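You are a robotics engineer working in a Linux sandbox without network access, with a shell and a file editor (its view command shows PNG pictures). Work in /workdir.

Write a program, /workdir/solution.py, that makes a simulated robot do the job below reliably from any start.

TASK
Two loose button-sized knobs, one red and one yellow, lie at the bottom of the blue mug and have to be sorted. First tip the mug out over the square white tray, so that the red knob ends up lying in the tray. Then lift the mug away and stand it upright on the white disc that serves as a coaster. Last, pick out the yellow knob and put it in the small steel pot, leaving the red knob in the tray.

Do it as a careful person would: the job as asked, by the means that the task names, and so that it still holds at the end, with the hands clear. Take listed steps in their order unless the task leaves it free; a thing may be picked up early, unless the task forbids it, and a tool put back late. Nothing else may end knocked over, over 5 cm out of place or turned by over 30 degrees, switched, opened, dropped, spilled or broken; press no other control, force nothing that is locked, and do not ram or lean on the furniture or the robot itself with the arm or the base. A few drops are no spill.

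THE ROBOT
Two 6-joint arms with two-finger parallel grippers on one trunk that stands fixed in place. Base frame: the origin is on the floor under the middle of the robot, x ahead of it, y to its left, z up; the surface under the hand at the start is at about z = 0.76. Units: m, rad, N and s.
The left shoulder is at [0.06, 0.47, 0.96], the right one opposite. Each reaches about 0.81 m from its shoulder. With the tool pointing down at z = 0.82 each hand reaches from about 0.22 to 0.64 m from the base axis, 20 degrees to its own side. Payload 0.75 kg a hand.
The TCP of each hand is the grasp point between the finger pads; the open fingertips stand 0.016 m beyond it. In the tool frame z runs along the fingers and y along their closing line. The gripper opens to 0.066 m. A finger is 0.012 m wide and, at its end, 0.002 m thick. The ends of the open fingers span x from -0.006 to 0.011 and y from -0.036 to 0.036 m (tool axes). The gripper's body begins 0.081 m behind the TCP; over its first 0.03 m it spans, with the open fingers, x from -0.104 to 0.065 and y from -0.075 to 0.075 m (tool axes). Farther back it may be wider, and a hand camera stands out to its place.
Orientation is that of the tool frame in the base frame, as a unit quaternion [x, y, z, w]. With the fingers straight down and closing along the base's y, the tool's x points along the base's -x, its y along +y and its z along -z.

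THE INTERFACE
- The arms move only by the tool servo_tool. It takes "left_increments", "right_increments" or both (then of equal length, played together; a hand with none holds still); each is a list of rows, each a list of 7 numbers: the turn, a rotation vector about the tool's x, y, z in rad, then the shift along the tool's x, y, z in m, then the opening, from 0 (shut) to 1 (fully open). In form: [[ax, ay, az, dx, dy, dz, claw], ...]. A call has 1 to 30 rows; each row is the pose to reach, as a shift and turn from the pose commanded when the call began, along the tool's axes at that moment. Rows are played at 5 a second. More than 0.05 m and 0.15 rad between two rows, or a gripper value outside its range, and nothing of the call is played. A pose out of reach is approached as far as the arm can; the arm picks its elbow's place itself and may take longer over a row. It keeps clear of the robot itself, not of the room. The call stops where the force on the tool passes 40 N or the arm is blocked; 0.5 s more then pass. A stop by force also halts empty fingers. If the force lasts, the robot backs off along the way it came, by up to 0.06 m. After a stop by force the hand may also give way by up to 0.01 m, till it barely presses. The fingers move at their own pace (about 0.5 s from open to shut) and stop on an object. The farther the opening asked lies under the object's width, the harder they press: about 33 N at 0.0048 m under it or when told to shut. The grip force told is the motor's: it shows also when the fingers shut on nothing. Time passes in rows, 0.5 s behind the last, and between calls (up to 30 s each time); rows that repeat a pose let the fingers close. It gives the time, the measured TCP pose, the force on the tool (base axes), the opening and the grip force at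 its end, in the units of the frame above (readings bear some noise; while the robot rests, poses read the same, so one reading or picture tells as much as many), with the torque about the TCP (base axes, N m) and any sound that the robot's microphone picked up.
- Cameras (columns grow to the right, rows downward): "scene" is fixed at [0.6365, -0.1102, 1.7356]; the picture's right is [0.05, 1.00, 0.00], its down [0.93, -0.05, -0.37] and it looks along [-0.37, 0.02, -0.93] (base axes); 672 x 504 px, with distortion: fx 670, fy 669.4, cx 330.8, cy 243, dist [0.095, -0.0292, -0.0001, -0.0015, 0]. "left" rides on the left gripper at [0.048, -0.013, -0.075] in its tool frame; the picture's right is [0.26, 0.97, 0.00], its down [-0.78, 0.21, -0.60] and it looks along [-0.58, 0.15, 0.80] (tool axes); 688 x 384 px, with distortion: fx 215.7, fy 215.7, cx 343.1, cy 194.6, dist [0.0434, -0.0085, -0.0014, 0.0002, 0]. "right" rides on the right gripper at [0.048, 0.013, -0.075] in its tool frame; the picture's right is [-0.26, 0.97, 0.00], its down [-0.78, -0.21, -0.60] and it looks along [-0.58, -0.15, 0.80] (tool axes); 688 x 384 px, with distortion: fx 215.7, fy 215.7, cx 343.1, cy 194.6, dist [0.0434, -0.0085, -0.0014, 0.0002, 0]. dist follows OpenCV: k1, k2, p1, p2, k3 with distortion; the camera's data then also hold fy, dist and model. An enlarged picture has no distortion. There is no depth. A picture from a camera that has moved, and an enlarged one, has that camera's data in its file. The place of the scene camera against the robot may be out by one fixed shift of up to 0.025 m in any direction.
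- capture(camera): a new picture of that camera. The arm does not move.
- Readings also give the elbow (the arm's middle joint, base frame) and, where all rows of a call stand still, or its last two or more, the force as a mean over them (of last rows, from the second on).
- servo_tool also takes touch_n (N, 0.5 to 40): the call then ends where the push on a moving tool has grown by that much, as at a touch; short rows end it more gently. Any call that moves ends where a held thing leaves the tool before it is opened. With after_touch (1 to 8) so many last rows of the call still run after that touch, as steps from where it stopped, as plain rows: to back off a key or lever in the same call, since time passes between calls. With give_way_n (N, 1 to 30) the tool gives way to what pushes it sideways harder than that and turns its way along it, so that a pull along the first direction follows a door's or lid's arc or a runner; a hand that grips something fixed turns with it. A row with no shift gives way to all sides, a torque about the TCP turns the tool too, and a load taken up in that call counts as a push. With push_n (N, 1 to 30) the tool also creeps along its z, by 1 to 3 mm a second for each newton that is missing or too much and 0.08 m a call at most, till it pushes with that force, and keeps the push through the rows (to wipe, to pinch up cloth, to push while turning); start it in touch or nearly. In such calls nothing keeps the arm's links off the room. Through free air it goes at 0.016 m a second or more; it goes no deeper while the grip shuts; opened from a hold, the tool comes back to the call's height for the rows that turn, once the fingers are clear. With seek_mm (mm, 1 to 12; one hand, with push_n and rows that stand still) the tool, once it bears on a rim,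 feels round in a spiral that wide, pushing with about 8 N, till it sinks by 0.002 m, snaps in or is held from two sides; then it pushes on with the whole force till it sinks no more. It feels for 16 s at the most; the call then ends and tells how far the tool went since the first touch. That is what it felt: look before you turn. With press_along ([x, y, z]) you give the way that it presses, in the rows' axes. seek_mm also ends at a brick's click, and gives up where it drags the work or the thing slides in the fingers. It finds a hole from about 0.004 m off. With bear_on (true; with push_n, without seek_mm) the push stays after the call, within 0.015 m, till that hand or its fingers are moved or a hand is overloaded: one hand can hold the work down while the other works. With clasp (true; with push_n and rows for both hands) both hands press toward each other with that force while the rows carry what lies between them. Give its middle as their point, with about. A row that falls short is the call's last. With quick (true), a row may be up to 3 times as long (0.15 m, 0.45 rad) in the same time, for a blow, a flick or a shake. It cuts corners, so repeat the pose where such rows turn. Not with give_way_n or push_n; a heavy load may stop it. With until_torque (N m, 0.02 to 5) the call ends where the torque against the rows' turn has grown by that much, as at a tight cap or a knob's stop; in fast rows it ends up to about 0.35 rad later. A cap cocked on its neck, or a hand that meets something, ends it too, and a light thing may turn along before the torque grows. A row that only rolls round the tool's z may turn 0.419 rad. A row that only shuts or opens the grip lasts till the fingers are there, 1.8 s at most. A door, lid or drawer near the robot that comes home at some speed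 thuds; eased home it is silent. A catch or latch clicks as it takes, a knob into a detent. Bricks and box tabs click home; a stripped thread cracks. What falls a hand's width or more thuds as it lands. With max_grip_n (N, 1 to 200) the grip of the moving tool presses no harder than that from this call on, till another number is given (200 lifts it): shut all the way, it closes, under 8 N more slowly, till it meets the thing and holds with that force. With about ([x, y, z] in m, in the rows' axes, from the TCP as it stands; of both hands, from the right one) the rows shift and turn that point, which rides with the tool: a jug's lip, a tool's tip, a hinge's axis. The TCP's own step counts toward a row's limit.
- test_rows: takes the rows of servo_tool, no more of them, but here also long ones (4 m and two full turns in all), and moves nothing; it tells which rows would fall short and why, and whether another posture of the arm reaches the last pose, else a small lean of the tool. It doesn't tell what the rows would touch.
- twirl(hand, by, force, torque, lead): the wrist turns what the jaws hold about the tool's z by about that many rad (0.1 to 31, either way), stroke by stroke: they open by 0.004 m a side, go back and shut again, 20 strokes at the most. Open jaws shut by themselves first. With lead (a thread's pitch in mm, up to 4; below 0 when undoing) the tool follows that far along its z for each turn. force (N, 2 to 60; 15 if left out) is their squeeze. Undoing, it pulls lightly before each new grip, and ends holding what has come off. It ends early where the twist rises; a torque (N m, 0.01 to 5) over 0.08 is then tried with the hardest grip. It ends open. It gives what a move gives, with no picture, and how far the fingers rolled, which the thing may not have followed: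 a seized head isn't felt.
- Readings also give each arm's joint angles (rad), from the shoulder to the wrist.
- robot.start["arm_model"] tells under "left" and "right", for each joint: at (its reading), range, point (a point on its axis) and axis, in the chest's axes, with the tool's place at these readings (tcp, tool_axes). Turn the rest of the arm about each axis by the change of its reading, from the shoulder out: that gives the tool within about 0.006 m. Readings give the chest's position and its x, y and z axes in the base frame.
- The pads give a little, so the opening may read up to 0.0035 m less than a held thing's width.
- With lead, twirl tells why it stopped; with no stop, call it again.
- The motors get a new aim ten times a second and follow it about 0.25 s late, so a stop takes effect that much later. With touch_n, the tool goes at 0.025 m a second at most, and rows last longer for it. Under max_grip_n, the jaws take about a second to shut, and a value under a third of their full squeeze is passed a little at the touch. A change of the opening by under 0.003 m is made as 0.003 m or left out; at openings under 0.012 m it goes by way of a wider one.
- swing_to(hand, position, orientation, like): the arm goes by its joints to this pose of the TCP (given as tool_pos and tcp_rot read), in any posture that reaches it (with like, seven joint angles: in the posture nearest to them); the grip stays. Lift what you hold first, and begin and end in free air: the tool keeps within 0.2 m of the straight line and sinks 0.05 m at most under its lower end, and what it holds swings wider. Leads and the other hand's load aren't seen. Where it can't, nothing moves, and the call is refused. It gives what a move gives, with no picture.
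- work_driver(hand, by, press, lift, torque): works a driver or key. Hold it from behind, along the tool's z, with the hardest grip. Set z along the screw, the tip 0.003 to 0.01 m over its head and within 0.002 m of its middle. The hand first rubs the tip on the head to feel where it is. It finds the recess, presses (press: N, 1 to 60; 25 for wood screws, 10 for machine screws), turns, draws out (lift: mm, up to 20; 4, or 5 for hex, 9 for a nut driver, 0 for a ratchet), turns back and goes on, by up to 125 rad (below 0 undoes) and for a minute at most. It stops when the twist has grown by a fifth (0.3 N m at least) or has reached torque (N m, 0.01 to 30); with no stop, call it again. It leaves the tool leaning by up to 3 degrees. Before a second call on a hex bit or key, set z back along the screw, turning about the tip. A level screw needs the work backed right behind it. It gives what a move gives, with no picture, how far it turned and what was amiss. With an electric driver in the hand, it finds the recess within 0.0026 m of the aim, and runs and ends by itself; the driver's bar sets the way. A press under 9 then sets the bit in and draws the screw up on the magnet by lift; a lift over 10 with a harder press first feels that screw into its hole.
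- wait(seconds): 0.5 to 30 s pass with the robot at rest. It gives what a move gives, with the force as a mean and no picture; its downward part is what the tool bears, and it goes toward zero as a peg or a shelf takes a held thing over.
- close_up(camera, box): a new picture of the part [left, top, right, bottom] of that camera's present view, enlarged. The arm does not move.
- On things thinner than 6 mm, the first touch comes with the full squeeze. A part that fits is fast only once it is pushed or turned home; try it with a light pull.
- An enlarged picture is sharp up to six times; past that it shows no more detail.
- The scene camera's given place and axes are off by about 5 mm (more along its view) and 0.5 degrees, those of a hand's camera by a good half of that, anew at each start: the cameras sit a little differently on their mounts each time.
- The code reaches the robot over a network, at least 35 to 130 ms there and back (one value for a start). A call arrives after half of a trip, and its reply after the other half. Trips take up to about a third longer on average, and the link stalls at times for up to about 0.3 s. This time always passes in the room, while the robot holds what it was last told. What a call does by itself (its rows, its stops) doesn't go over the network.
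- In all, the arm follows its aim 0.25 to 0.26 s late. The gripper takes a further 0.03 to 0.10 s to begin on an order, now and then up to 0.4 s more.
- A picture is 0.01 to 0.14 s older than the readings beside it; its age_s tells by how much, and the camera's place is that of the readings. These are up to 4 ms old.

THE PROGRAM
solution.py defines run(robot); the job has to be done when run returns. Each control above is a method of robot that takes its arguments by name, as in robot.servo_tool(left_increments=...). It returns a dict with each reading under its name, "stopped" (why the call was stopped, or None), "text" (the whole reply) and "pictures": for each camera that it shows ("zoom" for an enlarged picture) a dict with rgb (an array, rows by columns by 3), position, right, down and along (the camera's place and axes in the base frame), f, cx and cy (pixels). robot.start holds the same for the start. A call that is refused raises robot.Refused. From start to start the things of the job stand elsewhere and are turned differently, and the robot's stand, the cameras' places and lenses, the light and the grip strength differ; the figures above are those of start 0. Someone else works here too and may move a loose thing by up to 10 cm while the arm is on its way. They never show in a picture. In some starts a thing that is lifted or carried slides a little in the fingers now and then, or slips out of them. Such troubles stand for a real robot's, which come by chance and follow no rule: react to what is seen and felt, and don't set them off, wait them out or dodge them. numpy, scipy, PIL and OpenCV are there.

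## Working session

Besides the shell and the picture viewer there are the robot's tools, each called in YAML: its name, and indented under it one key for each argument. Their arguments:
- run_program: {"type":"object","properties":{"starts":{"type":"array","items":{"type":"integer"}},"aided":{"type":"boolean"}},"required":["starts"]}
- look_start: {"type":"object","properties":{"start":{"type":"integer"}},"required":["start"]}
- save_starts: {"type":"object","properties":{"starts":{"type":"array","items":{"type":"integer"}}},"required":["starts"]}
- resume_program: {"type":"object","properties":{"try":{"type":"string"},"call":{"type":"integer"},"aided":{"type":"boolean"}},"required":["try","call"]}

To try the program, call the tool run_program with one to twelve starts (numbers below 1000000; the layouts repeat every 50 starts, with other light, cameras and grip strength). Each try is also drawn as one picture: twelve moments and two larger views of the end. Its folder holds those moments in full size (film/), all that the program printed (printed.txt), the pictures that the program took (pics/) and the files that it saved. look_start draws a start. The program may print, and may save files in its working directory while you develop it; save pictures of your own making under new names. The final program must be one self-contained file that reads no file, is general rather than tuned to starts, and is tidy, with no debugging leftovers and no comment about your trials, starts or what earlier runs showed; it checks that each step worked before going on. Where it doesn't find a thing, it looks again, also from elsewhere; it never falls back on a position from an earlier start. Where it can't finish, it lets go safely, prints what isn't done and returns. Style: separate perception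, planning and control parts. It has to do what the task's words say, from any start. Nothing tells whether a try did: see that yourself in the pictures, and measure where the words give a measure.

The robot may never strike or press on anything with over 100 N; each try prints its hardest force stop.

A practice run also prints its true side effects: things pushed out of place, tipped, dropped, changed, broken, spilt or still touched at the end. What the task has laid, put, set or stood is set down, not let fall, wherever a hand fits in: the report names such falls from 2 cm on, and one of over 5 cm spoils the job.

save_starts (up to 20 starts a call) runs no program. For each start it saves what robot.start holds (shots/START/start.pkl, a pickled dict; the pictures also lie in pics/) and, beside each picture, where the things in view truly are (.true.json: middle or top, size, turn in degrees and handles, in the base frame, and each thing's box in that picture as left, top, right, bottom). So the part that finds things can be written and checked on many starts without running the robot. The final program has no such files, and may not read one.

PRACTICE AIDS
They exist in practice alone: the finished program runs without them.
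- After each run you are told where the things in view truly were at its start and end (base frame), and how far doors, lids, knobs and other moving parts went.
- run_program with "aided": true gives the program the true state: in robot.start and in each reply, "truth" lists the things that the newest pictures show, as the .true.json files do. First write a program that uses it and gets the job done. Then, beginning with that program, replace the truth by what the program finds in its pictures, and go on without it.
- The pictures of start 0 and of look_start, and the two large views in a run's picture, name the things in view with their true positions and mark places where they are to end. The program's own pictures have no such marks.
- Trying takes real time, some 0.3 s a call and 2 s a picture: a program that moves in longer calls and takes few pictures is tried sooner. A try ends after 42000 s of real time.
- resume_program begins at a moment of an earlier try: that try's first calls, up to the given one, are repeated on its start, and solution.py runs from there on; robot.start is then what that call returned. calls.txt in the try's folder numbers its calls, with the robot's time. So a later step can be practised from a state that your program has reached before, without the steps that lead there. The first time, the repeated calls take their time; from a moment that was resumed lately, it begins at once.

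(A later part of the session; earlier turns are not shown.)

```bash
cd /workdir; ls; ls dev dev/src; wc dev/src/*.py; cat dev/src/e_job.py
```

```text
dev
pics
runs
shots
solution.py
start0
summ.py
dev:
__pycache__
build.sh
core0.py
drop.py
drv.py
drv_keep.py
ed.py
errfit.py
exp.py
fing.py
fit0.py
lg.sh
lib.py
mont.py
moves.py
pnp.py
replay.py
src
sum.sh
t_bias.py
t_cand.py
t_edges.py
t_fallen.py
t_held.py
t_held2.py
t_held3.py
t_knob.py
t_knobcrop.py
t_knobview.py
t_rimbias.py
t_scene.py
t_seq.py
t_shape.py
t_truecam.py
t_world.py
v_knob.py
whole.py
wrap.py
x_stop.py

dev/src:
a_base.py
b_view.py
c_plan.py
d_control.py
e_job.py
  162   840  6069 dev/src/a_base.py
  770  5164 42079 dev/src/b_view.py
  375  2641 20187 dev/src/c_plan.py
  170   932  8357 dev/src/d_control.py
  476  2274 22925 dev/src/e_job.py
 1953 11851 99617 total
# ======================================================================================
# The job
# ======================================================================================

# The tool's height over the table at which the fingers still clear the pot's rim.
POT_DEPTH = 0.049
# The least difference in yellowness that tells the knobs apart, in square millimetres.
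CLEAR_COLOUR = 20


class Job:
    """The steps of the job. Each looks before it acts and checks what came of it."""

    def __init__(self, robot):
        self.robot, self.world = robot, World()
        self.hands = {side: Hand(robot, self.world, side) for side in SHOULDER}
        self.left, self.right = self.hands["left"], self.hands["right"]
        self.cameras = Cameras(robot, self.world, self.hands)
        self.steps = {"find the things": self.survey, "tip the mug out over the tray": self.tip_mug,
                      "stand the mug on the disc": self.rest_mug, "put the yellow knob in the pot": self.sort_knobs}
        self.to_do = list(self.steps)
        # The way back from pouring, which the next step begins with.
        self.way_back = []

    def work(self):
        setbacks = 0
        while self.to_do:
            try:
                self.steps[self.to_do[0]]()
                del self.to_do[0]
            except Setback as setback:
                setbacks += 1
                if setbacks > 14:
                    raise
                print("Trying again: %s." % setback)
                self.recover()

    def recover(self):
        """Take account of what has slipped, and draw the empty hands back."""
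        for hand in self.hands.values():
            if hand.slipped:
                if hand.hold.name == "mug":
                    self.leave_mug(hand, 0.03)
                hand.hold = None
            if hand.hold is None:
                if hand.tool[2, 3] < TABLE + 0.16:
                    hand.follow([shifted(backed(hand.tool, 0.04), 0.03 * Z)], step=0.015)
                self.park(hand)

    def give_up(self):
        """Set down whatever is still held, and draw the hands back."""
        for hand in self.hands.values():
            if hand.hold and not hand.slipped:
                if hand.hold.name == "mug":
                    self.stand_mug(hand, plan_handover(Room(self.world)))
                else:
                    self.lay_knob(hand, 0.0)
        self.recover()

    # ---- moving and looking ----

    @staticmethod
    def lookout(side, x=0.23, y=0.32, z=1.17, lean=0.2, inward=0.3):
        """A pose high on a hand's own side, from which its camera overlooks the table."""
        sign = np.sign(SHOULDER[side][1])
        return pose(pointing(-sign * inward, lean), [x, sign * y, z])

    def way(self, hand, goal, margin=0.025):
        return transit(Room(self.world), hand.side, hand.tool, goal, hand.points, margin)

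    def travel(self, hand, goal):
        path = self.way(hand, goal)
        return path is not None and hand.follow(path, step=0.04)

    def park(self, hand):
        hand.opening = 0.0 if hand.hold else 1.0
        goal = self.lookout(hand.side)
        if np.linalg.norm((hand.tool - goal)[:3, 3]) > 0.05 and not self.travel(hand, goal):
            hand.follow([shifted(hand.tool, 0.1 * Z), goal])

    def make_room(self, hand):
        """Get the other arm out of this one's way."""
        self.park(self.left if hand is self.right else self.right)

    def survey(self):
        """Find all four things, from as many places as it takes."""
        for hand in self.hands.values():
            hand.follow([self.lookout(hand.side)], step=0.04)
        for place in (None, (0.26, 0.2, 1.12, 0.15, 0.0), (0.3, 0.36, 1.08, 0.0, 0.6), (0.22, 0.25, 1.2, 0.35, -0.2)):
            for name in ("right", "left", "scene") if place else ("scene", "right", "left"):
                if place and name in self.hands:
                    self.hands[name].follow([self.lookout(name, *place)], step=0.04)
                self.cameras.look(name, *self.unconfirmed())
            if place and not self.unconfirmed():
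                break
        if self.world.known != set(OUTLINES):
            raise Failure("not found: " + ", ".join(sorted(set(OUTLINES) - self.world.known)))
        for name in self.unconfirmed():
            self.locate(self.nearer_hand(self.world.place(name)), name)
        self.world.widen_free_span()

    def unconfirmed(self):
        return [name for name in OUTLINES if len(self.world.witnesses[name]) < 2]

    def overlook(self, hand, target, distance, choice=0):
        """Bring a point before a hand's camera; tells whether that could be done."""
        self.make_room(hand)
        hand.opening = 1.0
        options = list(vantages(self.world, hand.side, target, distance))
        return bool(options) and self.travel(hand, options[choice % len(options)])

    def locate(self, hand, name, distance=0.3):
        """Bring a thing before a hand's camera, looking from elsewhere if it isn't where it was."""
        handle_seen = name != "mug"
        for attempt in range(6):
            target = self.world.place(name) + 0.04 * Z
            arrived = self.overlook(hand, target, distance + 0.02 * attempt, attempt)
            seen = self.cameras.look(hand.side, name) if arrived else set()
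            handle_seen |= "handle" in seen
            if not (name in seen and handle_seen):
                for other in self.others(hand):
                    handle_seen |= "handle" in self.cameras.look(other, *({name} - seen))
            if name in seen and handle_seen and np.hypot(*(self.world.place(name) - target)[:2]) < 0.04:
                return
        raise Failure("the %s can't be found" % name)

    def others(self, hand):
        """The cameras that a hand doesn't carry."""
        return ["scene"] + [side for side in self.hands if side != hand.side]

    def confirm(self, name, cameras, within=0.015):
        """Make sure, with the first of these cameras that sees it, that a thing hasn't been moved."""
        before = self.world.place(name)
        any(name in self.cameras.look(camera, name) for camera in cameras)
        if np.linalg.norm(self.world.place(name) - before) > within:
            raise Setback("the %s has been moved" % name)

    # ---- the mug ----

    def take_mug(self, hand, suits):
        """Pinch the mug's wall, by a grip that suits, and lift it a little."""
        self.locate(hand, "mug")
        self.world.widen_free_span()
        grip = self.mug_grip(hand, suits)
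        if grip is None:
            raise Setback("the %s hand can't reach the mug" % hand.side)
        self.close_in(hand, grip)
        tool = self.world.thing("mug") @ grip
        hand.move([tool], step=0.012)
        hand.settle(tool, 0.003, tries=2)
        if not 0.002 < hand.grip(0) < 0.009:
            hand.grip(RIM_OPENING)
            raise Setback("the fingers missed the mug's wall")
        self.world.known.discard("mug")
        hand.hold = Hold("mug", grip)
        hand.move([backed(tool, 0.03)], step=0.008)

    def mug_grip(self, hand, suits):
        room = Room(self.world, without=["mug"])
        return next((grip for grip in plan_rim_grips(room, hand.side) if suits(room, grip)), None)

    def close_in(self, hand, grip):
        """Come down to just over the mug's rim, watching that it stays where it was."""
        planned = self.world.thing("mug")
        hand.opening = RIM_OPENING / FULL_OPENING
        for height in (0.075, 0.05):
            goal = backed(self.world.thing("mug") @ grip, height)
            hand.move(self.way(hand, goal) if height > 0.06 else [goal], 0.004)
            seen = self.cameras.look(hand.side)
            shift = twist_between(planned, self.world.thing("mug"))
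            if "mug" not in seen and height < 0.06 or np.linalg.norm(shift[3:]) > 0.02 or abs(shift[2]) > 0.3:
                raise Setback("the mug is not where it was")
        hand.move([backed(self.world.thing("mug") @ grip, 0.05)], 0.0025)

    def check_hold(self, hand):
        """See how the mug sits in the fingers now; tells whether it is still held deep."""
        view = self.cameras.view(hand.side)
        grip = held_mug(view, self.world.mount(view), hand.hold.grip)
        if grip is not None:
            hand.hold = Hold("mug", grip)
        return hand.hold.grip[2, 3] < MUG_HEIGHT - 0.4 * RIM_DEPTH

    def leave_mug(self, hand, spread):
        """Take the mug to stand where the hand has last held it."""
        mug = hand.tool @ inverse(hand.hold.grip)
        self.world.assume("mug", upright(apply(mug, MUG_HEIGHT / 2 * Z), bearing(mug[:3, 0])), [spread, spread, 25 * spread])
        hand.hold = None

    def stand_mug(self, hand, spot, before_landing=lambda: None):
        """Carry the mug low to a spot, set it down there and rise out of it."""
        self.check_hold(hand)
        way = plan_set_down(Room(self.world), hand.side, hand.tool, hand.hold.grip, spot)
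        if way is None:
            raise Failure("there is no way to set the mug down")
        path, mug = way
        hand.move(path, step=0.02, angle=0.1)
        before_landing()
        self.check_hold(hand)
        tool = mug @ hand.hold.grip
        hand.move([backed(tool, 0.025)], 0.003)
        hand.move([backed(tool, 0.01)], step=0.007)
        hand.follow([backed(tool, -0.008)], step=0.004)
        hand.relax()
        self.leave_mug(hand, 0.006)
        hand.grip(RIM_OPENING)
        hand.follow([backed(hand.tool, 0.065)], step=0.015)

    def hold_mug(self, suits=lambda room, grip: True):
        """Have the mug in the left hand. If that can't reach it, the right hand first brings it nearer."""
        if self.left.hold:
            return
        if self.right.hold or self.mug_grip(self.left, suits) is None:
            if not self.right.hold:
                self.take_mug(self.right, lambda room, grip: True)
            self.confirm("tray", self.others(self.right), np.inf)
            self.stand_mug(self.right, plan_handover(Room(self.world)), lambda: self.confirm("tray", self.others(self.right)))
        self.take_mug(self.left, suits)

    def tip_mug(self):
        hand = self.left
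        self.hold_mug(lambda room, grip: plan_tipping(room, hand.side, backed(self.world.thing("mug") @ grip, 0.03), grip))
        self.confirm("tray", self.others(hand), np.inf)
        plan = self.check_hold(hand) and plan_tipping(Room(self.world), hand.side, hand.tool, hand.hold.grip)
        if not plan:
            self.stand_mug(hand, plan_handover(Room(self.world)))
            raise Setback("the mug needs a new grip")
        lining_up, tilting, beyond = plan
        hand.move(lining_up, step=0.02, angle=0.1)
        self.confirm("tray", self.others(hand))
        hand.move(tilting, step=0.015, angle=0.055)
        hand.settle(tilting[-1], 0.004)
        hand.move(beyond[:8], angle=0.012)
        hand.move(beyond[8:], angle=0.03)
        self.robot.wait(seconds=1.0)
        self.way_back = [shifted(tool, 0.015 * Z) for tool in (tilting + beyond)[::-1]]

    def mug_is_on_disc(self):
        return "mug" in self.world.known and np.hypot(*(self.world.place("mug") - self.world.place("disc"))[:2]) < 0.014

    def rest_mug(self):
        hand, way_back, self.way_back = self.left, self.way_back, []
        if way_back:
            hand.follow(way_back, step=0.015, angle=0.055)
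        if not self.mug_is_on_disc():
            self.hold_mug()
            self.confirm("disc", self.others(hand), np.inf)
            self.stand_mug(hand, self.world.place("disc") + DISC_HEIGHT * Z, lambda: self.confirm("disc", ["scene", "left"]))
        self.locate(hand, "mug")
        self.confirm("disc", ["left", "scene"], np.inf)
        if not self.mug_is_on_disc():
            raise Setback("the mug is off the middle of the disc")

    # ---- the knobs ----

    def spot_knobs(self, camera, area):
        return self.world.note_knobs(self.cameras.knobs_in(camera, area))

    def nearer_hand(self, point):
        return self.left if point[1] > -0.05 else self.right

    def holds_knob(self, name):
        """Look into the pot or the mug for a knob."""
        for choice in range(3):
            self.locate(self.left, name)
            if self.overlook(self.left, self.world.place(name), 0.24, choice) and \
                    self.cameras.knobs_in("left", lambda: self.world.inside(name)):
                return True
        return False

    def inspect(self, knob, choice=0):
        """Look at a knob from close by; tells whether it was seen."""
        hand = self.nearer_hand(knob.centre)
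        return self.overlook(hand, knob.centre, 0.19, choice) and knob in self.spot_knobs(hand.side, lambda: self.world.around(knob))

    def count_knobs(self):
        """Account for both knobs. Leaves those that lie in the open in the world; returns how many are in the pot."""
        world, sightings = self.world, Counter()

        def sure():
            """The knobs that have been seen twice; those seen once get a second look."""
            for knob in [knob for knob, count in sightings.items() if count == 1]:
                if sum(count > 1 for count in sightings.values()) < 2:
                    sightings[knob] += 1 if self.inspect(knob) else -1
            return [knob for knob, count in sightings.most_common(2) if count > 1]

        for hand in self.hands.values():
            self.park(hand)
        self.confirm("tray", ["scene", "right", "left"], np.inf)
        for camera in ("right", "left", "scene"):
            sightings.update(self.spot_knobs(camera, lambda: world.inside("tray")))
        potted = len(sure()) < 2 and self.holds_knob("pot")
        for corner in itertools.product((-0.06, 0.06), repeat=2):
            target = apply(world.thing("tray"), np.array([*corner, 0]))
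            hand = self.nearer_hand(target)
            if len(sure()) + potted < 2 and self.overlook(hand, target, 0.27):
                sightings.update(self.spot_knobs(hand.side, lambda: world.inside("tray")))
        world.knobs = sure()
        if len(world.knobs) + potted < 2 and self.holds_knob("mug"):
            self.to_do = list(self.steps)[1:]
            raise Setback("a knob is still in the mug")
        middles = [np.array([x, y, TABLE]) for x in (0.29, 0.46) for y in np.arange(-0.42, 0.5, 0.17)]
        for middle in sorted(middles, key=lambda point: np.linalg.norm(point - (world.place("tray") + world.place("pot")) / 2)):
            hand = self.nearer_hand(middle)
            if len(sure()) + potted < 2 and self.overlook(hand, middle, 0.3):
                sightings.update(self.spot_knobs(hand.side, lambda: world.on_table(middle, 0.1)))
        world.knobs = sure()
        if len(world.knobs) + potted != 2:
            raise Setback("the two knobs can't be made out")
        return potted

    def colours_are_clear(self):
        return np.ptp([knob.yellowness for knob in self.world.knobs]) > CLEAR_COLOUR

    def sort_knobs(self):
        world = self.world
        for hand in self.hands.values():
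            if hand.hold:
                self.lay_knob(hand, 0.0)
        for _ in range(8):
            potted = self.count_knobs()
            for choice, knob in itertools.product((0, 4), [] if potted else list(world.knobs)):
                if not self.colours_are_clear():
                    self.inspect(knob, choice)
            red, *yellow = sorted(world.knobs, key=lambda knob: knob.yellowness)
            if potted and red.yellowness > CLEAR_COLOUR:
                raise Failure("the wrong knob is in the pot")
            if not world.in_tray(red.centre):
                self.shift_knob(red)
            elif yellow:
                self.pot_knob(yellow[0])
            elif self.mug_is_on_disc():
                return
            else:
                self.to_do = list(self.steps)[2:]
                raise Setback("the mug is no longer on the disc")
        raise Failure("the knobs can't be sorted")

    def pinches(self, hand, knob):
        return plan_knob_pinches(Room(self.world, without=[knob]), hand.side, knob)

    def pot_knob(self, knob):
        """Bring the knob that is taken for the yellow one to the pot, or at least nearer to that."""
        hand, clear = self.left, self.colours_are_clear()
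        if not self.pinches(hand, knob):
            return self.shift_knob(knob)
        self.take_knob(hand, knob)
        if not clear:
            knob.yellowness += self.show_knob(hand)
            if knob.yellowness < CLEAR_COLOUR:
                return self.lay_knob(hand, knob.yellowness)
        self.confirm("pot", self.others(hand), np.inf)
        for _ in range(3):
            before = self.world.place("pot")
            way = plan_lowering(Room(self.world), hand.side, hand.tool, before + POT_DEPTH * Z, hand.points, 0.08)
            hand.move(way and way[0], 0.004, step=0.025, angle=0.12)
            seen = any("pot" in self.cameras.look(camera, "pot") for camera in [hand.side] + self.others(hand))
            if seen and np.linalg.norm(self.world.place("pot") - before) < 0.015:
                return self.leave_in_pot(hand, pose(way[1][:3, :3], self.world.place("pot") + POT_DEPTH * Z))
        self.lay_knob(hand, knob.yellowness)

    def shift_knob(self, knob):
        """Bring a knob to a clear spot in the tray, or drag it free if no hand can pinch it."""
        for hand in (self.left, self.right):
            if self.pinches(hand, knob):
                self.take_knob(hand, knob)
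                return self.lay_knob(hand, knob.yellowness)
        for hand in sorted(self.hands.values(), key=lambda hand: np.linalg.norm(knob.centre - SHOULDER[hand.side])):
            if plan_drags(Room(self.world, without=[knob]), hand.side, knob):
                return self.drag_knob(hand, knob)
        raise Failure("a knob can't be reached")

    def hover(self, hand, knob, plan):
        """Come to just short of the pose that `plan()` gives for a knob, correcting by sight. Returns that pose."""
        self.make_room(hand)
        for _ in range(4):
            tool = plan()
            goal = backed(tool, 0.045)
            near = np.abs(twist_between(hand.tool, goal) / [0.2, 0.2, 0.2, 0.015, 0.015, 0.015]).max() < 1
            hand.move([goal] if near else self.way(hand, goal, 0.015), 0.002)
            if knob not in self.spot_knobs(hand.side, lambda: self.world.around(knob)):
                raise Setback("the knob is not where it was")
            error = twist_between(tool, plan())
            if np.linalg.norm(error[:3]) < 0.01 and np.linalg.norm(error[3:]) < 0.003:
                break
        return plan()

    def take_knob(self, hand, knob):
        """Pinch a knob and lift it a little."""
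        def plan():
            options = self.pinches(hand, knob)
            if not options:
                raise Setback("the knob can't be pinched")
            pinch = min(options[:4], key=lambda option: round(np.linalg.norm(turn_vector(option.axes @ hand.tool[:3, :3].T)), 2))
            hand.opening = pinch.opening / FULL_OPENING
            return knob_pinch(knob, pinch.axes, pinch.offset)

        tool = self.hover(hand, knob, plan)
        hand.move([backed(tool, 0.03)], 0.0015, step=0.01)
        hand.move([tool], step=0.007)
        hand.settle(tool, 0.002, tries=2)
        opening = hand.reading.width
        if not 0.012 < hand.grip(0) < 0.026:
            hand.grip(opening)
            raise Setback("the fingers missed the knob")
        self.world.knobs.remove(knob)
        hand.hold = Hold("knob", inverse(knob.place) @ tool)
        hand.move([backed(tool, 0.035)], step=0.01)
        if not any("tray" in self.cameras.look(camera) for camera in ["scene", *self.hands]):
            self.release_knob(hand, tool, 0.035)
            raise Setback("the tray came up with the knob")

    def drag_knob(self, hand, knob):
        def plan():
            options = plan_drags(Room(self.world, without=[knob]), hand.side, knob)
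            if not options:
                raise Setback("the knob can't be dragged")
            return min(options[:3], key=lambda option: round(np.linalg.norm(turn_vector((option[0] @ inverse(hand.tool))[:3, :3])), 2))

        self.hover(hand, knob, lambda: plan()[0])
        first, last = plan()
        hand.opening = 0.0
        hand.move([shifted(first, 0.012 * Z)], 0.0015, step=0.01)
        hand.follow([shifted(first, -0.005 * Z), shifted(last, -0.005 * Z), shifted(last, 0.04 * Z)], step=0.004)

    def show_knob(self, hand):
        """Turn the underside of the held knob to the right hand's camera; returns the yellowness seen on it."""
        viewer = self.right
        vantage = min(vantages(self.world, viewer.side, self.world.place("tray") + 0.1 * Z, 0.28), key=lambda tool: tool[1, 3])
        hand.move(plan_showing(Room(self.world), hand.side, hand.tool, hand.points, apply(vantage, CAMERA_IN_TOOL)))
        self.travel(viewer, vantage)
        knob = apply(hand.tool @ inverse(hand.hold.grip), 2 * KNOB_POINTS)
        view = self.cameras.zoom(viewer.side, knob)
        colour = yellowness(view, self.world.camera(view), knob) if view else 0.0
        self.park(viewer)
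        return colour

    def lay_knob(self, hand, colour):
        """Put the held knob down on a clear spot in the tray."""
        room = Room(self.world)
        spot = plan_clear_spots(room)[0]
        way = plan_lowering(room, hand.side, hand.tool, spot + (hand.load[:, 2].max() + 0.001) * Z, hand.points, 0.04)
        hand.move(way and way[0], 0.003, step=0.025, angle=0.12)
        self.release_knob(hand, way[1], 0.04)
        hand.move([backed(way[1], 0.04)], step=0.015)
        self.world.knobs.append(Knob(shifted(STANCES[0], spot), colour))

    def release_knob(self, hand, tool, hover):
        """Go straight down to a pose and open the fingers a little."""
        hand.move([shifted(tool, hover * Z)], 0.002)
        hand.move([tool], step=0.01)
        hand.settle(tool, 0.002, tries=2)
        hand.hold = None
        hand.grip(hand.reading.width + 0.006)

    def leave_in_pot(self, hand, tool):
        """Let the knob go deep in the pot. The fingers come out shut, so that they can't catch on its rim."""
        self.release_knob(hand, tool, 0.075)
        if hand.grip(0) > 0.009:
            hand.move([shifted(tool, 0.01 * Z)])
            hand.grip(hand.reading.width + 0.007)
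            hand.grip(0)
        hand.move([shifted(tool, 0.075 * Z)], step=0.015)


def run(robot):
    job = Job(robot)
    try:
        job.work()
        for hand in job.hands.values():
            job.park(hand)
    except (Failure, robot.Refused) as failure:
        print("Stopping: %s. Not done: %s." % (failure, "; ".join(job.to_do) or "draw the hands back"))
        try:
            job.give_up()
        except (Failure, robot.Refused) as second:
            print("The hands could not be cleared: %s." % second)
```

```bash
cd /workdir; cat dev/src/a_base.py dev/src/d_control.py
```

```text
"""Tip two knobs out of a mug into a tray, stand the mug on a disc, put the yellow knob in a pot.

The parts, in order: geometry, perception, planning, control, and the steps of the job.
Units are metres, radians and newtons. A pose is a 4 x 4 matrix in the base frame.
"""
import copy
import itertools
from collections import Counter, namedtuple

import cv2
import numpy as np
from scipy.linalg import block_diag
from scipy.spatial.transform import Rotation

# ======================================================================================
# Geometry: the things, poses and the arm
# ======================================================================================

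TABLE = 0.76
TRAY_HALF, TRAY_HEIGHT, TRAY_FLOOR, TRAY_INNER = 0.12, 0.03, 0.003, 0.114
DISC_RADIUS, DISC_HEIGHT = 0.06, 0.001
POT_RADIUS, POT_HEIGHT, POT_FLOOR = 0.047, 0.085, 0.007
MUG_RADIUS, MUG_HEIGHT, MUG_FLOOR, MUG_WALL = 0.039, 0.095, 0.007, 0.004
KNOB_RADIUS, KNOB_TOP_RADIUS, KNOB_HEIGHT = 0.01, 0.008, 0.016
# Middle line of the handle in the mug's frame: x toward the handle, z up from the foot.
HANDLE = np.array([[0.043, 0, 0.0775], [0.0495, 0, 0.0804], [0.0595, 0, 0.0763], [0.067, 0, 0.0662],
                   [0.069, 0, 0.054], [0.065, 0, 0.040], [0.056, 0, 0.0256], [0.0446, 0, 0.0166]])

FULL_OPENING = 0.066
UPPER_ARM, ELBOW_KINK, FOREARM, HAND_LENGTH = np.hypot(0.3, 0.06), np.arctan2(0.06, 0.3), 0.3, 0.2
SHOULDER = {"left": np.array([0.06, 0.47, 0.96]), "right": np.array([0.06, -0.47, 0.96])}
# The left arm counts its waist and both rolls the other way round.
JOINT_SIGNS = {"left": np.array([-1, 1, 1, -1, 1, -1]), "right": np.ones(6)}
CAMERA_IN_TOOL = np.array([0.048, 0, -0.075])
TOOL_IN_WRIST = np.array([[0.0, 0, 1], [0, 1, 0], [-1, 0, 0]])

X, Y, Z = np.eye(3)


def unit(v):
    return v / np.maximum(np.linalg.norm(v, axis=-1, keepdims=True), 1e-12)


def wrap(angle):
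    return (angle + np.pi) % (2 * np.pi) - np.pi


def heading(angle):
    return np.array([np.cos(angle), np.sin(angle), 0.0])


def bearing(v):
    return np.arctan2(v[1], v[0])


def turn(rotation_vector):
    return cv2.Rodrigues(np.asarray(rotation_vector, float))[0]


def turn_vector(matrix):
    return Rotation.from_matrix(matrix).as_rotvec()


def pose(rotation=None, position=(0, 0, 0)):
    result = np.eye(4)
    if rotation is not None:
        result[:3, :3] = rotation
    result[:3, 3] = position
    return result


def upright(position, yaw=0.0):
    return pose(turn(Z * yaw), position)


def inverse(p):
    return pose(p[:3, :3].T, -p[:3, :3].T @ p[:3, 3])


def apply(p, points):
    return points @ p[:3, :3].T + p[:3, 3]


def shifted(p, shift):
    return pose(p[:3, :3], p[:3, 3] + shift)


def nudged(p, twist):
    """The pose turned about its own origin and shifted, both along the outer axes."""
    return pose(turn(twist[:3]) @ p[:3, :3], p[:3, 3] + twist[3:])


def twist_between(a, b):
    return np.r_[turn_vector(b[:3, :3] @ a[:3, :3].T), b[:3, 3] - a[:3, 3]]


def distance_between(a, b):
    """How far apart two poses are, a turn counting as the way it takes at a hand's length."""
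    return np.linalg.norm(twist_between(a, b) * np.repeat([HAND_LENGTH, 1], 3))


def between(a, b, step=0.02, angle=0.1):
    """Poses along the straight way from a (left out) to b."""
    twist = twist_between(a, b)
    count = int(max(1, np.ceil(np.linalg.norm(twist[3:]) / step), np.ceil(np.linalg.norm(twist[:3]) / angle)))
    return [nudged(a, twist * k / count) for k in range(1, count + 1)]


def pointing(azimuth, lean):
    """Tool axes for fingers that lean from straight down toward an azimuth, hand camera trailing."""
    return turn(Z * azimuth) @ turn(Y * (np.pi - lean))


def arm_chain(side, joints):
    """The elbow, the wrist and the tool's pose at these joint angles."""
    q = joints * JOINT_SIGNS[side]
    waist = turn(Z * q[0])
    elbow = SHOULDER[side] + UPPER_ARM * (waist @ turn(Y * (q[1] + ELBOW_KINK)))[:, 2]
    forearm = waist @ turn(Y * (q[1] + q[2] - np.pi / 2))
    wrist = elbow + FOREARM * forearm[:, 0]
    axes = forearm @ turn(X * q[3]) @ turn(Y * q[4]) @ turn(X * q[5]) @ TOOL_IN_WRIST
    return elbow, wrist, pose(axes, wrist + HAND_LENGTH * axes[:, 2])


def tool_at(side, joints):
    return arm_chain(side, joints)[2]


def postures(side, tool):
    """The joint angles, elbow up, that reach a tool pose: none, or one for each bend of the wrist."""
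    reach = tool[:3, 3] - HAND_LENGTH * tool[:3, 2] - SHOULDER[side]
    cosine = (reach @ reach - UPPER_ARM ** 2 - FOREARM ** 2) / (2 * UPPER_ARM * FOREARM)
    if abs(cosine) > 1:
        return []
    bend, waist = np.arccos(cosine), bearing(reach)
    lean = np.arctan2(np.hypot(*reach[:2]), reach[2]) - np.arctan2(FOREARM * np.sin(bend), UPPER_ARM + FOREARM * cosine)
    w = (turn(Z * waist) @ turn(Y * (lean + bend - np.pi / 2))).T @ tool[:3, :3] @ TOOL_IN_WRIST.T
    return [JOINT_SIGNS[side] * [waist, lean - ELBOW_KINK, bend + ELBOW_KINK, np.arctan2(s * w[1, 0], -s * w[2, 0]),
                                 s * np.arccos(np.clip(w[0, 0], -1, 1)), np.arctan2(s * w[0, 1], s * w[0, 2])]
            for s in (1, -1)]


def ring(radius, height, count):
    """Points of a level circle, anticlockwise, and their tangents."""
    angles = np.arange(count) * 2 * np.pi / count
    outward = np.c_[np.cos(angles), np.sin(angles), np.zeros(count)]
    return radius * outward + height * Z, np.cross(Z, outward)


# Points on the things' surfaces, each in its own frame.
MUG_BODY = np.vstack([ring(MUG_RADIUS, height, 20)[0] for height in np.linspace(0, MUG_HEIGHT, 5)] + [np.zeros((1, 3))])
MUG_POINTS = np.vstack([MUG_BODY] + [HANDLE + [0.005, s * 0.008, 0] for s in (1, -1)])
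POT_POINTS = np.vstack([ring(POT_RADIUS + 0.002, height, 20)[0] for height in (0, POT_HEIGHT + 0.002)])
KNOB_POINTS = np.vstack([ring(KNOB_RADIUS, -KNOB_HEIGHT / 2, 16)[0], ring(KNOB_TOP_RADIUS, KNOB_HEIGHT / 2 + 0.001, 16)[0]])


class Failure(Exception):
    """A step can't be carried out."""


class Setback(Failure):
    """A step has gone wrong, but may be tried again."""
# ======================================================================================
# Control: the hands and the cameras
# ======================================================================================

# What a hand holds, and the tool's pose in that thing's frame.
Hold = namedtuple("Hold", "name grip")


def reading_of(reply, side):
    tool = pose(Rotation.from_quat(reply[side + "_tcp_rot"]).as_matrix(), reply[side + "_tool_pos"])
    return Reading(side, np.delete(reply[side + "_joint angles"], 2), tool, reply[side + "_width"])


class Hand:
    """One arm. Its methods take true poses and make up for the sag and friction of the soft joints."""

    def __init__(self, robot, world, side):
        self.robot, self.world, self.side = robot, world, side
        self.reading = reading_of(robot.start, side)
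        self.aim = self.reading.tool
        self.opening = 1.0
        # The way each joint last moved, and what it has lagged beyond the expected drag.
        self.sense, self.trim = np.zeros(6), np.zeros(6)
        self.hold = None

    @property
    def tool(self):
        return self.world.true_tool(self.side, self.reading.joints)

    @property
    def load(self):
        """The points of what it holds, in the tool's frame."""
        return self.hold and apply(inverse(self.hold.grip), MUG_POINTS if self.hold.name == "mug" else KNOB_POINTS)

    @property
    def points(self):
        return hand_points(max(self.reading.width, self.opening * FULL_OPENING), self.load)

    @property
    def slipped(self):
        return self.hold is not None and self.reading.width < (0.002 if self.hold.name == "mug" else 0.009)

    def bodies(self):
        """The arm's parts, each as points round a convex body."""
        elbow, wrist, _ = arm_chain(self.side, self.reading.joints)
        ball = lattice(np.full(3, -0.04), np.full(3, 0.04), 0.08)
        parts = [finger_points(self.reading.width), *HAND_PARTS]
        return ([apply(self.tool, part + 0.008 * unit(part - part.mean(axis=0))) for part in parts]
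                + [np.vstack([a + ball, b + ball]) for a, b in ((SHOULDER[self.side], elbow), (elbow, wrist))])

    def command_for(self, joints):
        """What the arm has to be told so that it comes to rest at these readings."""
        _, wrist, tool = arm_chain(self.side, joints)
        laden = self.hold is not None and self.hold.name == "mug"
        lever = np.hypot(*((wrist + tool[:3, 3]) / 2 - SHOULDER[self.side])[:2]) * (1 + 0.2 * laden)
        sag = np.array([0, -0.053 * lever, -0.0066 * (1 + laden), 0, 0, 0])
        friction = np.array([0.001, 0.04 * lever, 0.008, 0.002, 0.003, 0.002])
        return tool_at(self.side, joints + sag + friction * self.sense + self.trim)

    def play(self, aims):
        """Send poses, as the arm reads them, to the robot. Tells whether it went all the way."""
        stops = 0
        while aims:
            batch, aims = aims[:30], aims[30:]
            steps = [inverse(self.aim) @ aim for aim in batch]
            rows = [[*turn_vector(step[:3, :3]).tolist(), *step[:3, 3].tolist(), self.opening] for step in steps]
            reply = self.robot.servo_tool(**{self.side + "_increments": rows})
            halted = reply["stopped"] or "out of reach" in reply["text"]
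            self.reading = reading_of(reply, self.side)
            self.aim = self.reading.tool if halted else batch[-1]
            if self.slipped:
                self.trim = np.zeros(6)
                raise Setback("the %s slipped from the fingers" % self.hold.name)
            if halted:
                stops += 1
                if stops > 2 or "force" not in (reply["stopped"] or ""):
                    self.trim = np.zeros(6)
                    return False
                # In a stretched arm the joints' friction alone can read as the force limit.
                reached = np.argmin([distance_between(self.aim, aim) for aim in batch])
                aims = between(self.aim, batch[reached], 0.045, 0.145) + batch[reached + 1:] + aims
        return True

    def follow(self, path, step=0.03, angle=0.14):
        """Move along straight lines through true poses, by at most `step` and `angle` a row."""
        joints = turning_point = self.reading.joints
        aims, last = [self.aim], self.tool
        for goal in path:
            for tool in between(last, goal, step, angle):
                joints = self.world.joints_for(self.side, tool, joints)
                if joints is None:
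                    return False
                moves = np.abs(joints - turning_point) > 0.003
                self.sense = np.where(moves, np.sign(joints - turning_point), self.sense)
                turning_point = np.where(moves, joints, turning_point)
                aims += between(aims[-1], self.command_for(joints), 0.045, 0.145)
            last = goal
        return self.play(aims[1:] + aims[-1:])

    def settle(self, goal, within, tries=5):
        """Correct what lag is left till the tool is at the goal. For free air only."""
        for _ in range(tries):
            error = twist_between(self.tool, goal)
            if np.linalg.norm(error[3:]) < within and np.linalg.norm(error[:3]) < 0.03:
                return True
            joints = self.world.joints_for(self.side, goal, self.reading.joints)
            if joints is None:
                return False
            self.trim = (self.trim + 0.6 * (joints - self.reading.joints)).clip(-0.025, 0.025)
            if not self.follow([goal]):
                return False
        return np.linalg.norm((self.tool - goal)[:3, 3]) < within + 0.004

    def move(self, path, within=None, **pace):
        """Follow a path that has to be there and to be gone in full; `within` is how near to come to its end."""
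        if not (path and self.follow(path, **pace) and (within is None or self.settle(path[-1], within))):
            raise Setback("the %s arm can't get there" % self.side)

    def relax(self):
        """Stop pressing on whatever the hand has met."""
        self.sense = np.zeros(6)
        aim = self.command_for(self.reading.joints)
        self.play(between(self.aim, aim, 0.045, 0.145))

    def grip(self, width):
        """Open or shut the fingers to a width; returns the width they come to."""
        self.opening = float(np.clip(width / FULL_OPENING, 0, 1))
        self.play([self.aim] * 3)
        return self.reading.width


class Cameras:
    """Takes pictures, blanks out the arms in them, and passes what they show to the world."""

    def __init__(self, robot, world, hands):
        self.robot, self.world, self.hands = robot, world, hands

    def view(self, name, box=None):
        if box is None:
            picture = self.robot.capture(camera=name)["pictures"][name]
        else:
            picture = self.robot.close_up(camera=name, box=box)["pictures"]["zoom"]
        return View(picture, self.hands[name].reading if name in self.hands else None)

    def without_arms(self, view):
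        camera = self.world.camera(view)
        for hand in self.hands.values():
            for body in ([] if view.reading is hand.reading else hand.bodies()) + ([apply(hand.tool, hand.load)] if hand.hold else []):
                view.hide(body, camera)
        return view

    def look(self, name, *wanted):
        """Update the world from a new picture; returns the names of what it showed."""
        return self.world.observe(self.without_arms(self.view(name)), wanted)

    def zoom(self, name, points):
        """Update the world from a new picture, and enlarge what it shows round these points; None if it doesn't."""
        view = self.without_arms(self.view(name))
        self.world.observe(view)
        reach = np.vstack([points + 0.018 * corner for corner in (X + Z, Y + Z, -X, -Y)])
        pixels = view.project(reach, self.world.camera(view))
        low, high = np.maximum(pixels.min(axis=0), 0), np.minimum(pixels.max(axis=0), view.size - 1)
        return self.view(name, np.r_[low, high].astype(int).tolist()) if (high - low).min() > 20 else None

    def knobs_in(self, name, area):
        """The knobs that a camera sees in the area that `area()` gives."""
        view = self.zoom(name, area().spots) if len(area().spots) else None
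        return find_knobs(self.without_arms(view), self.world.camera(view), area()) if view else []
```

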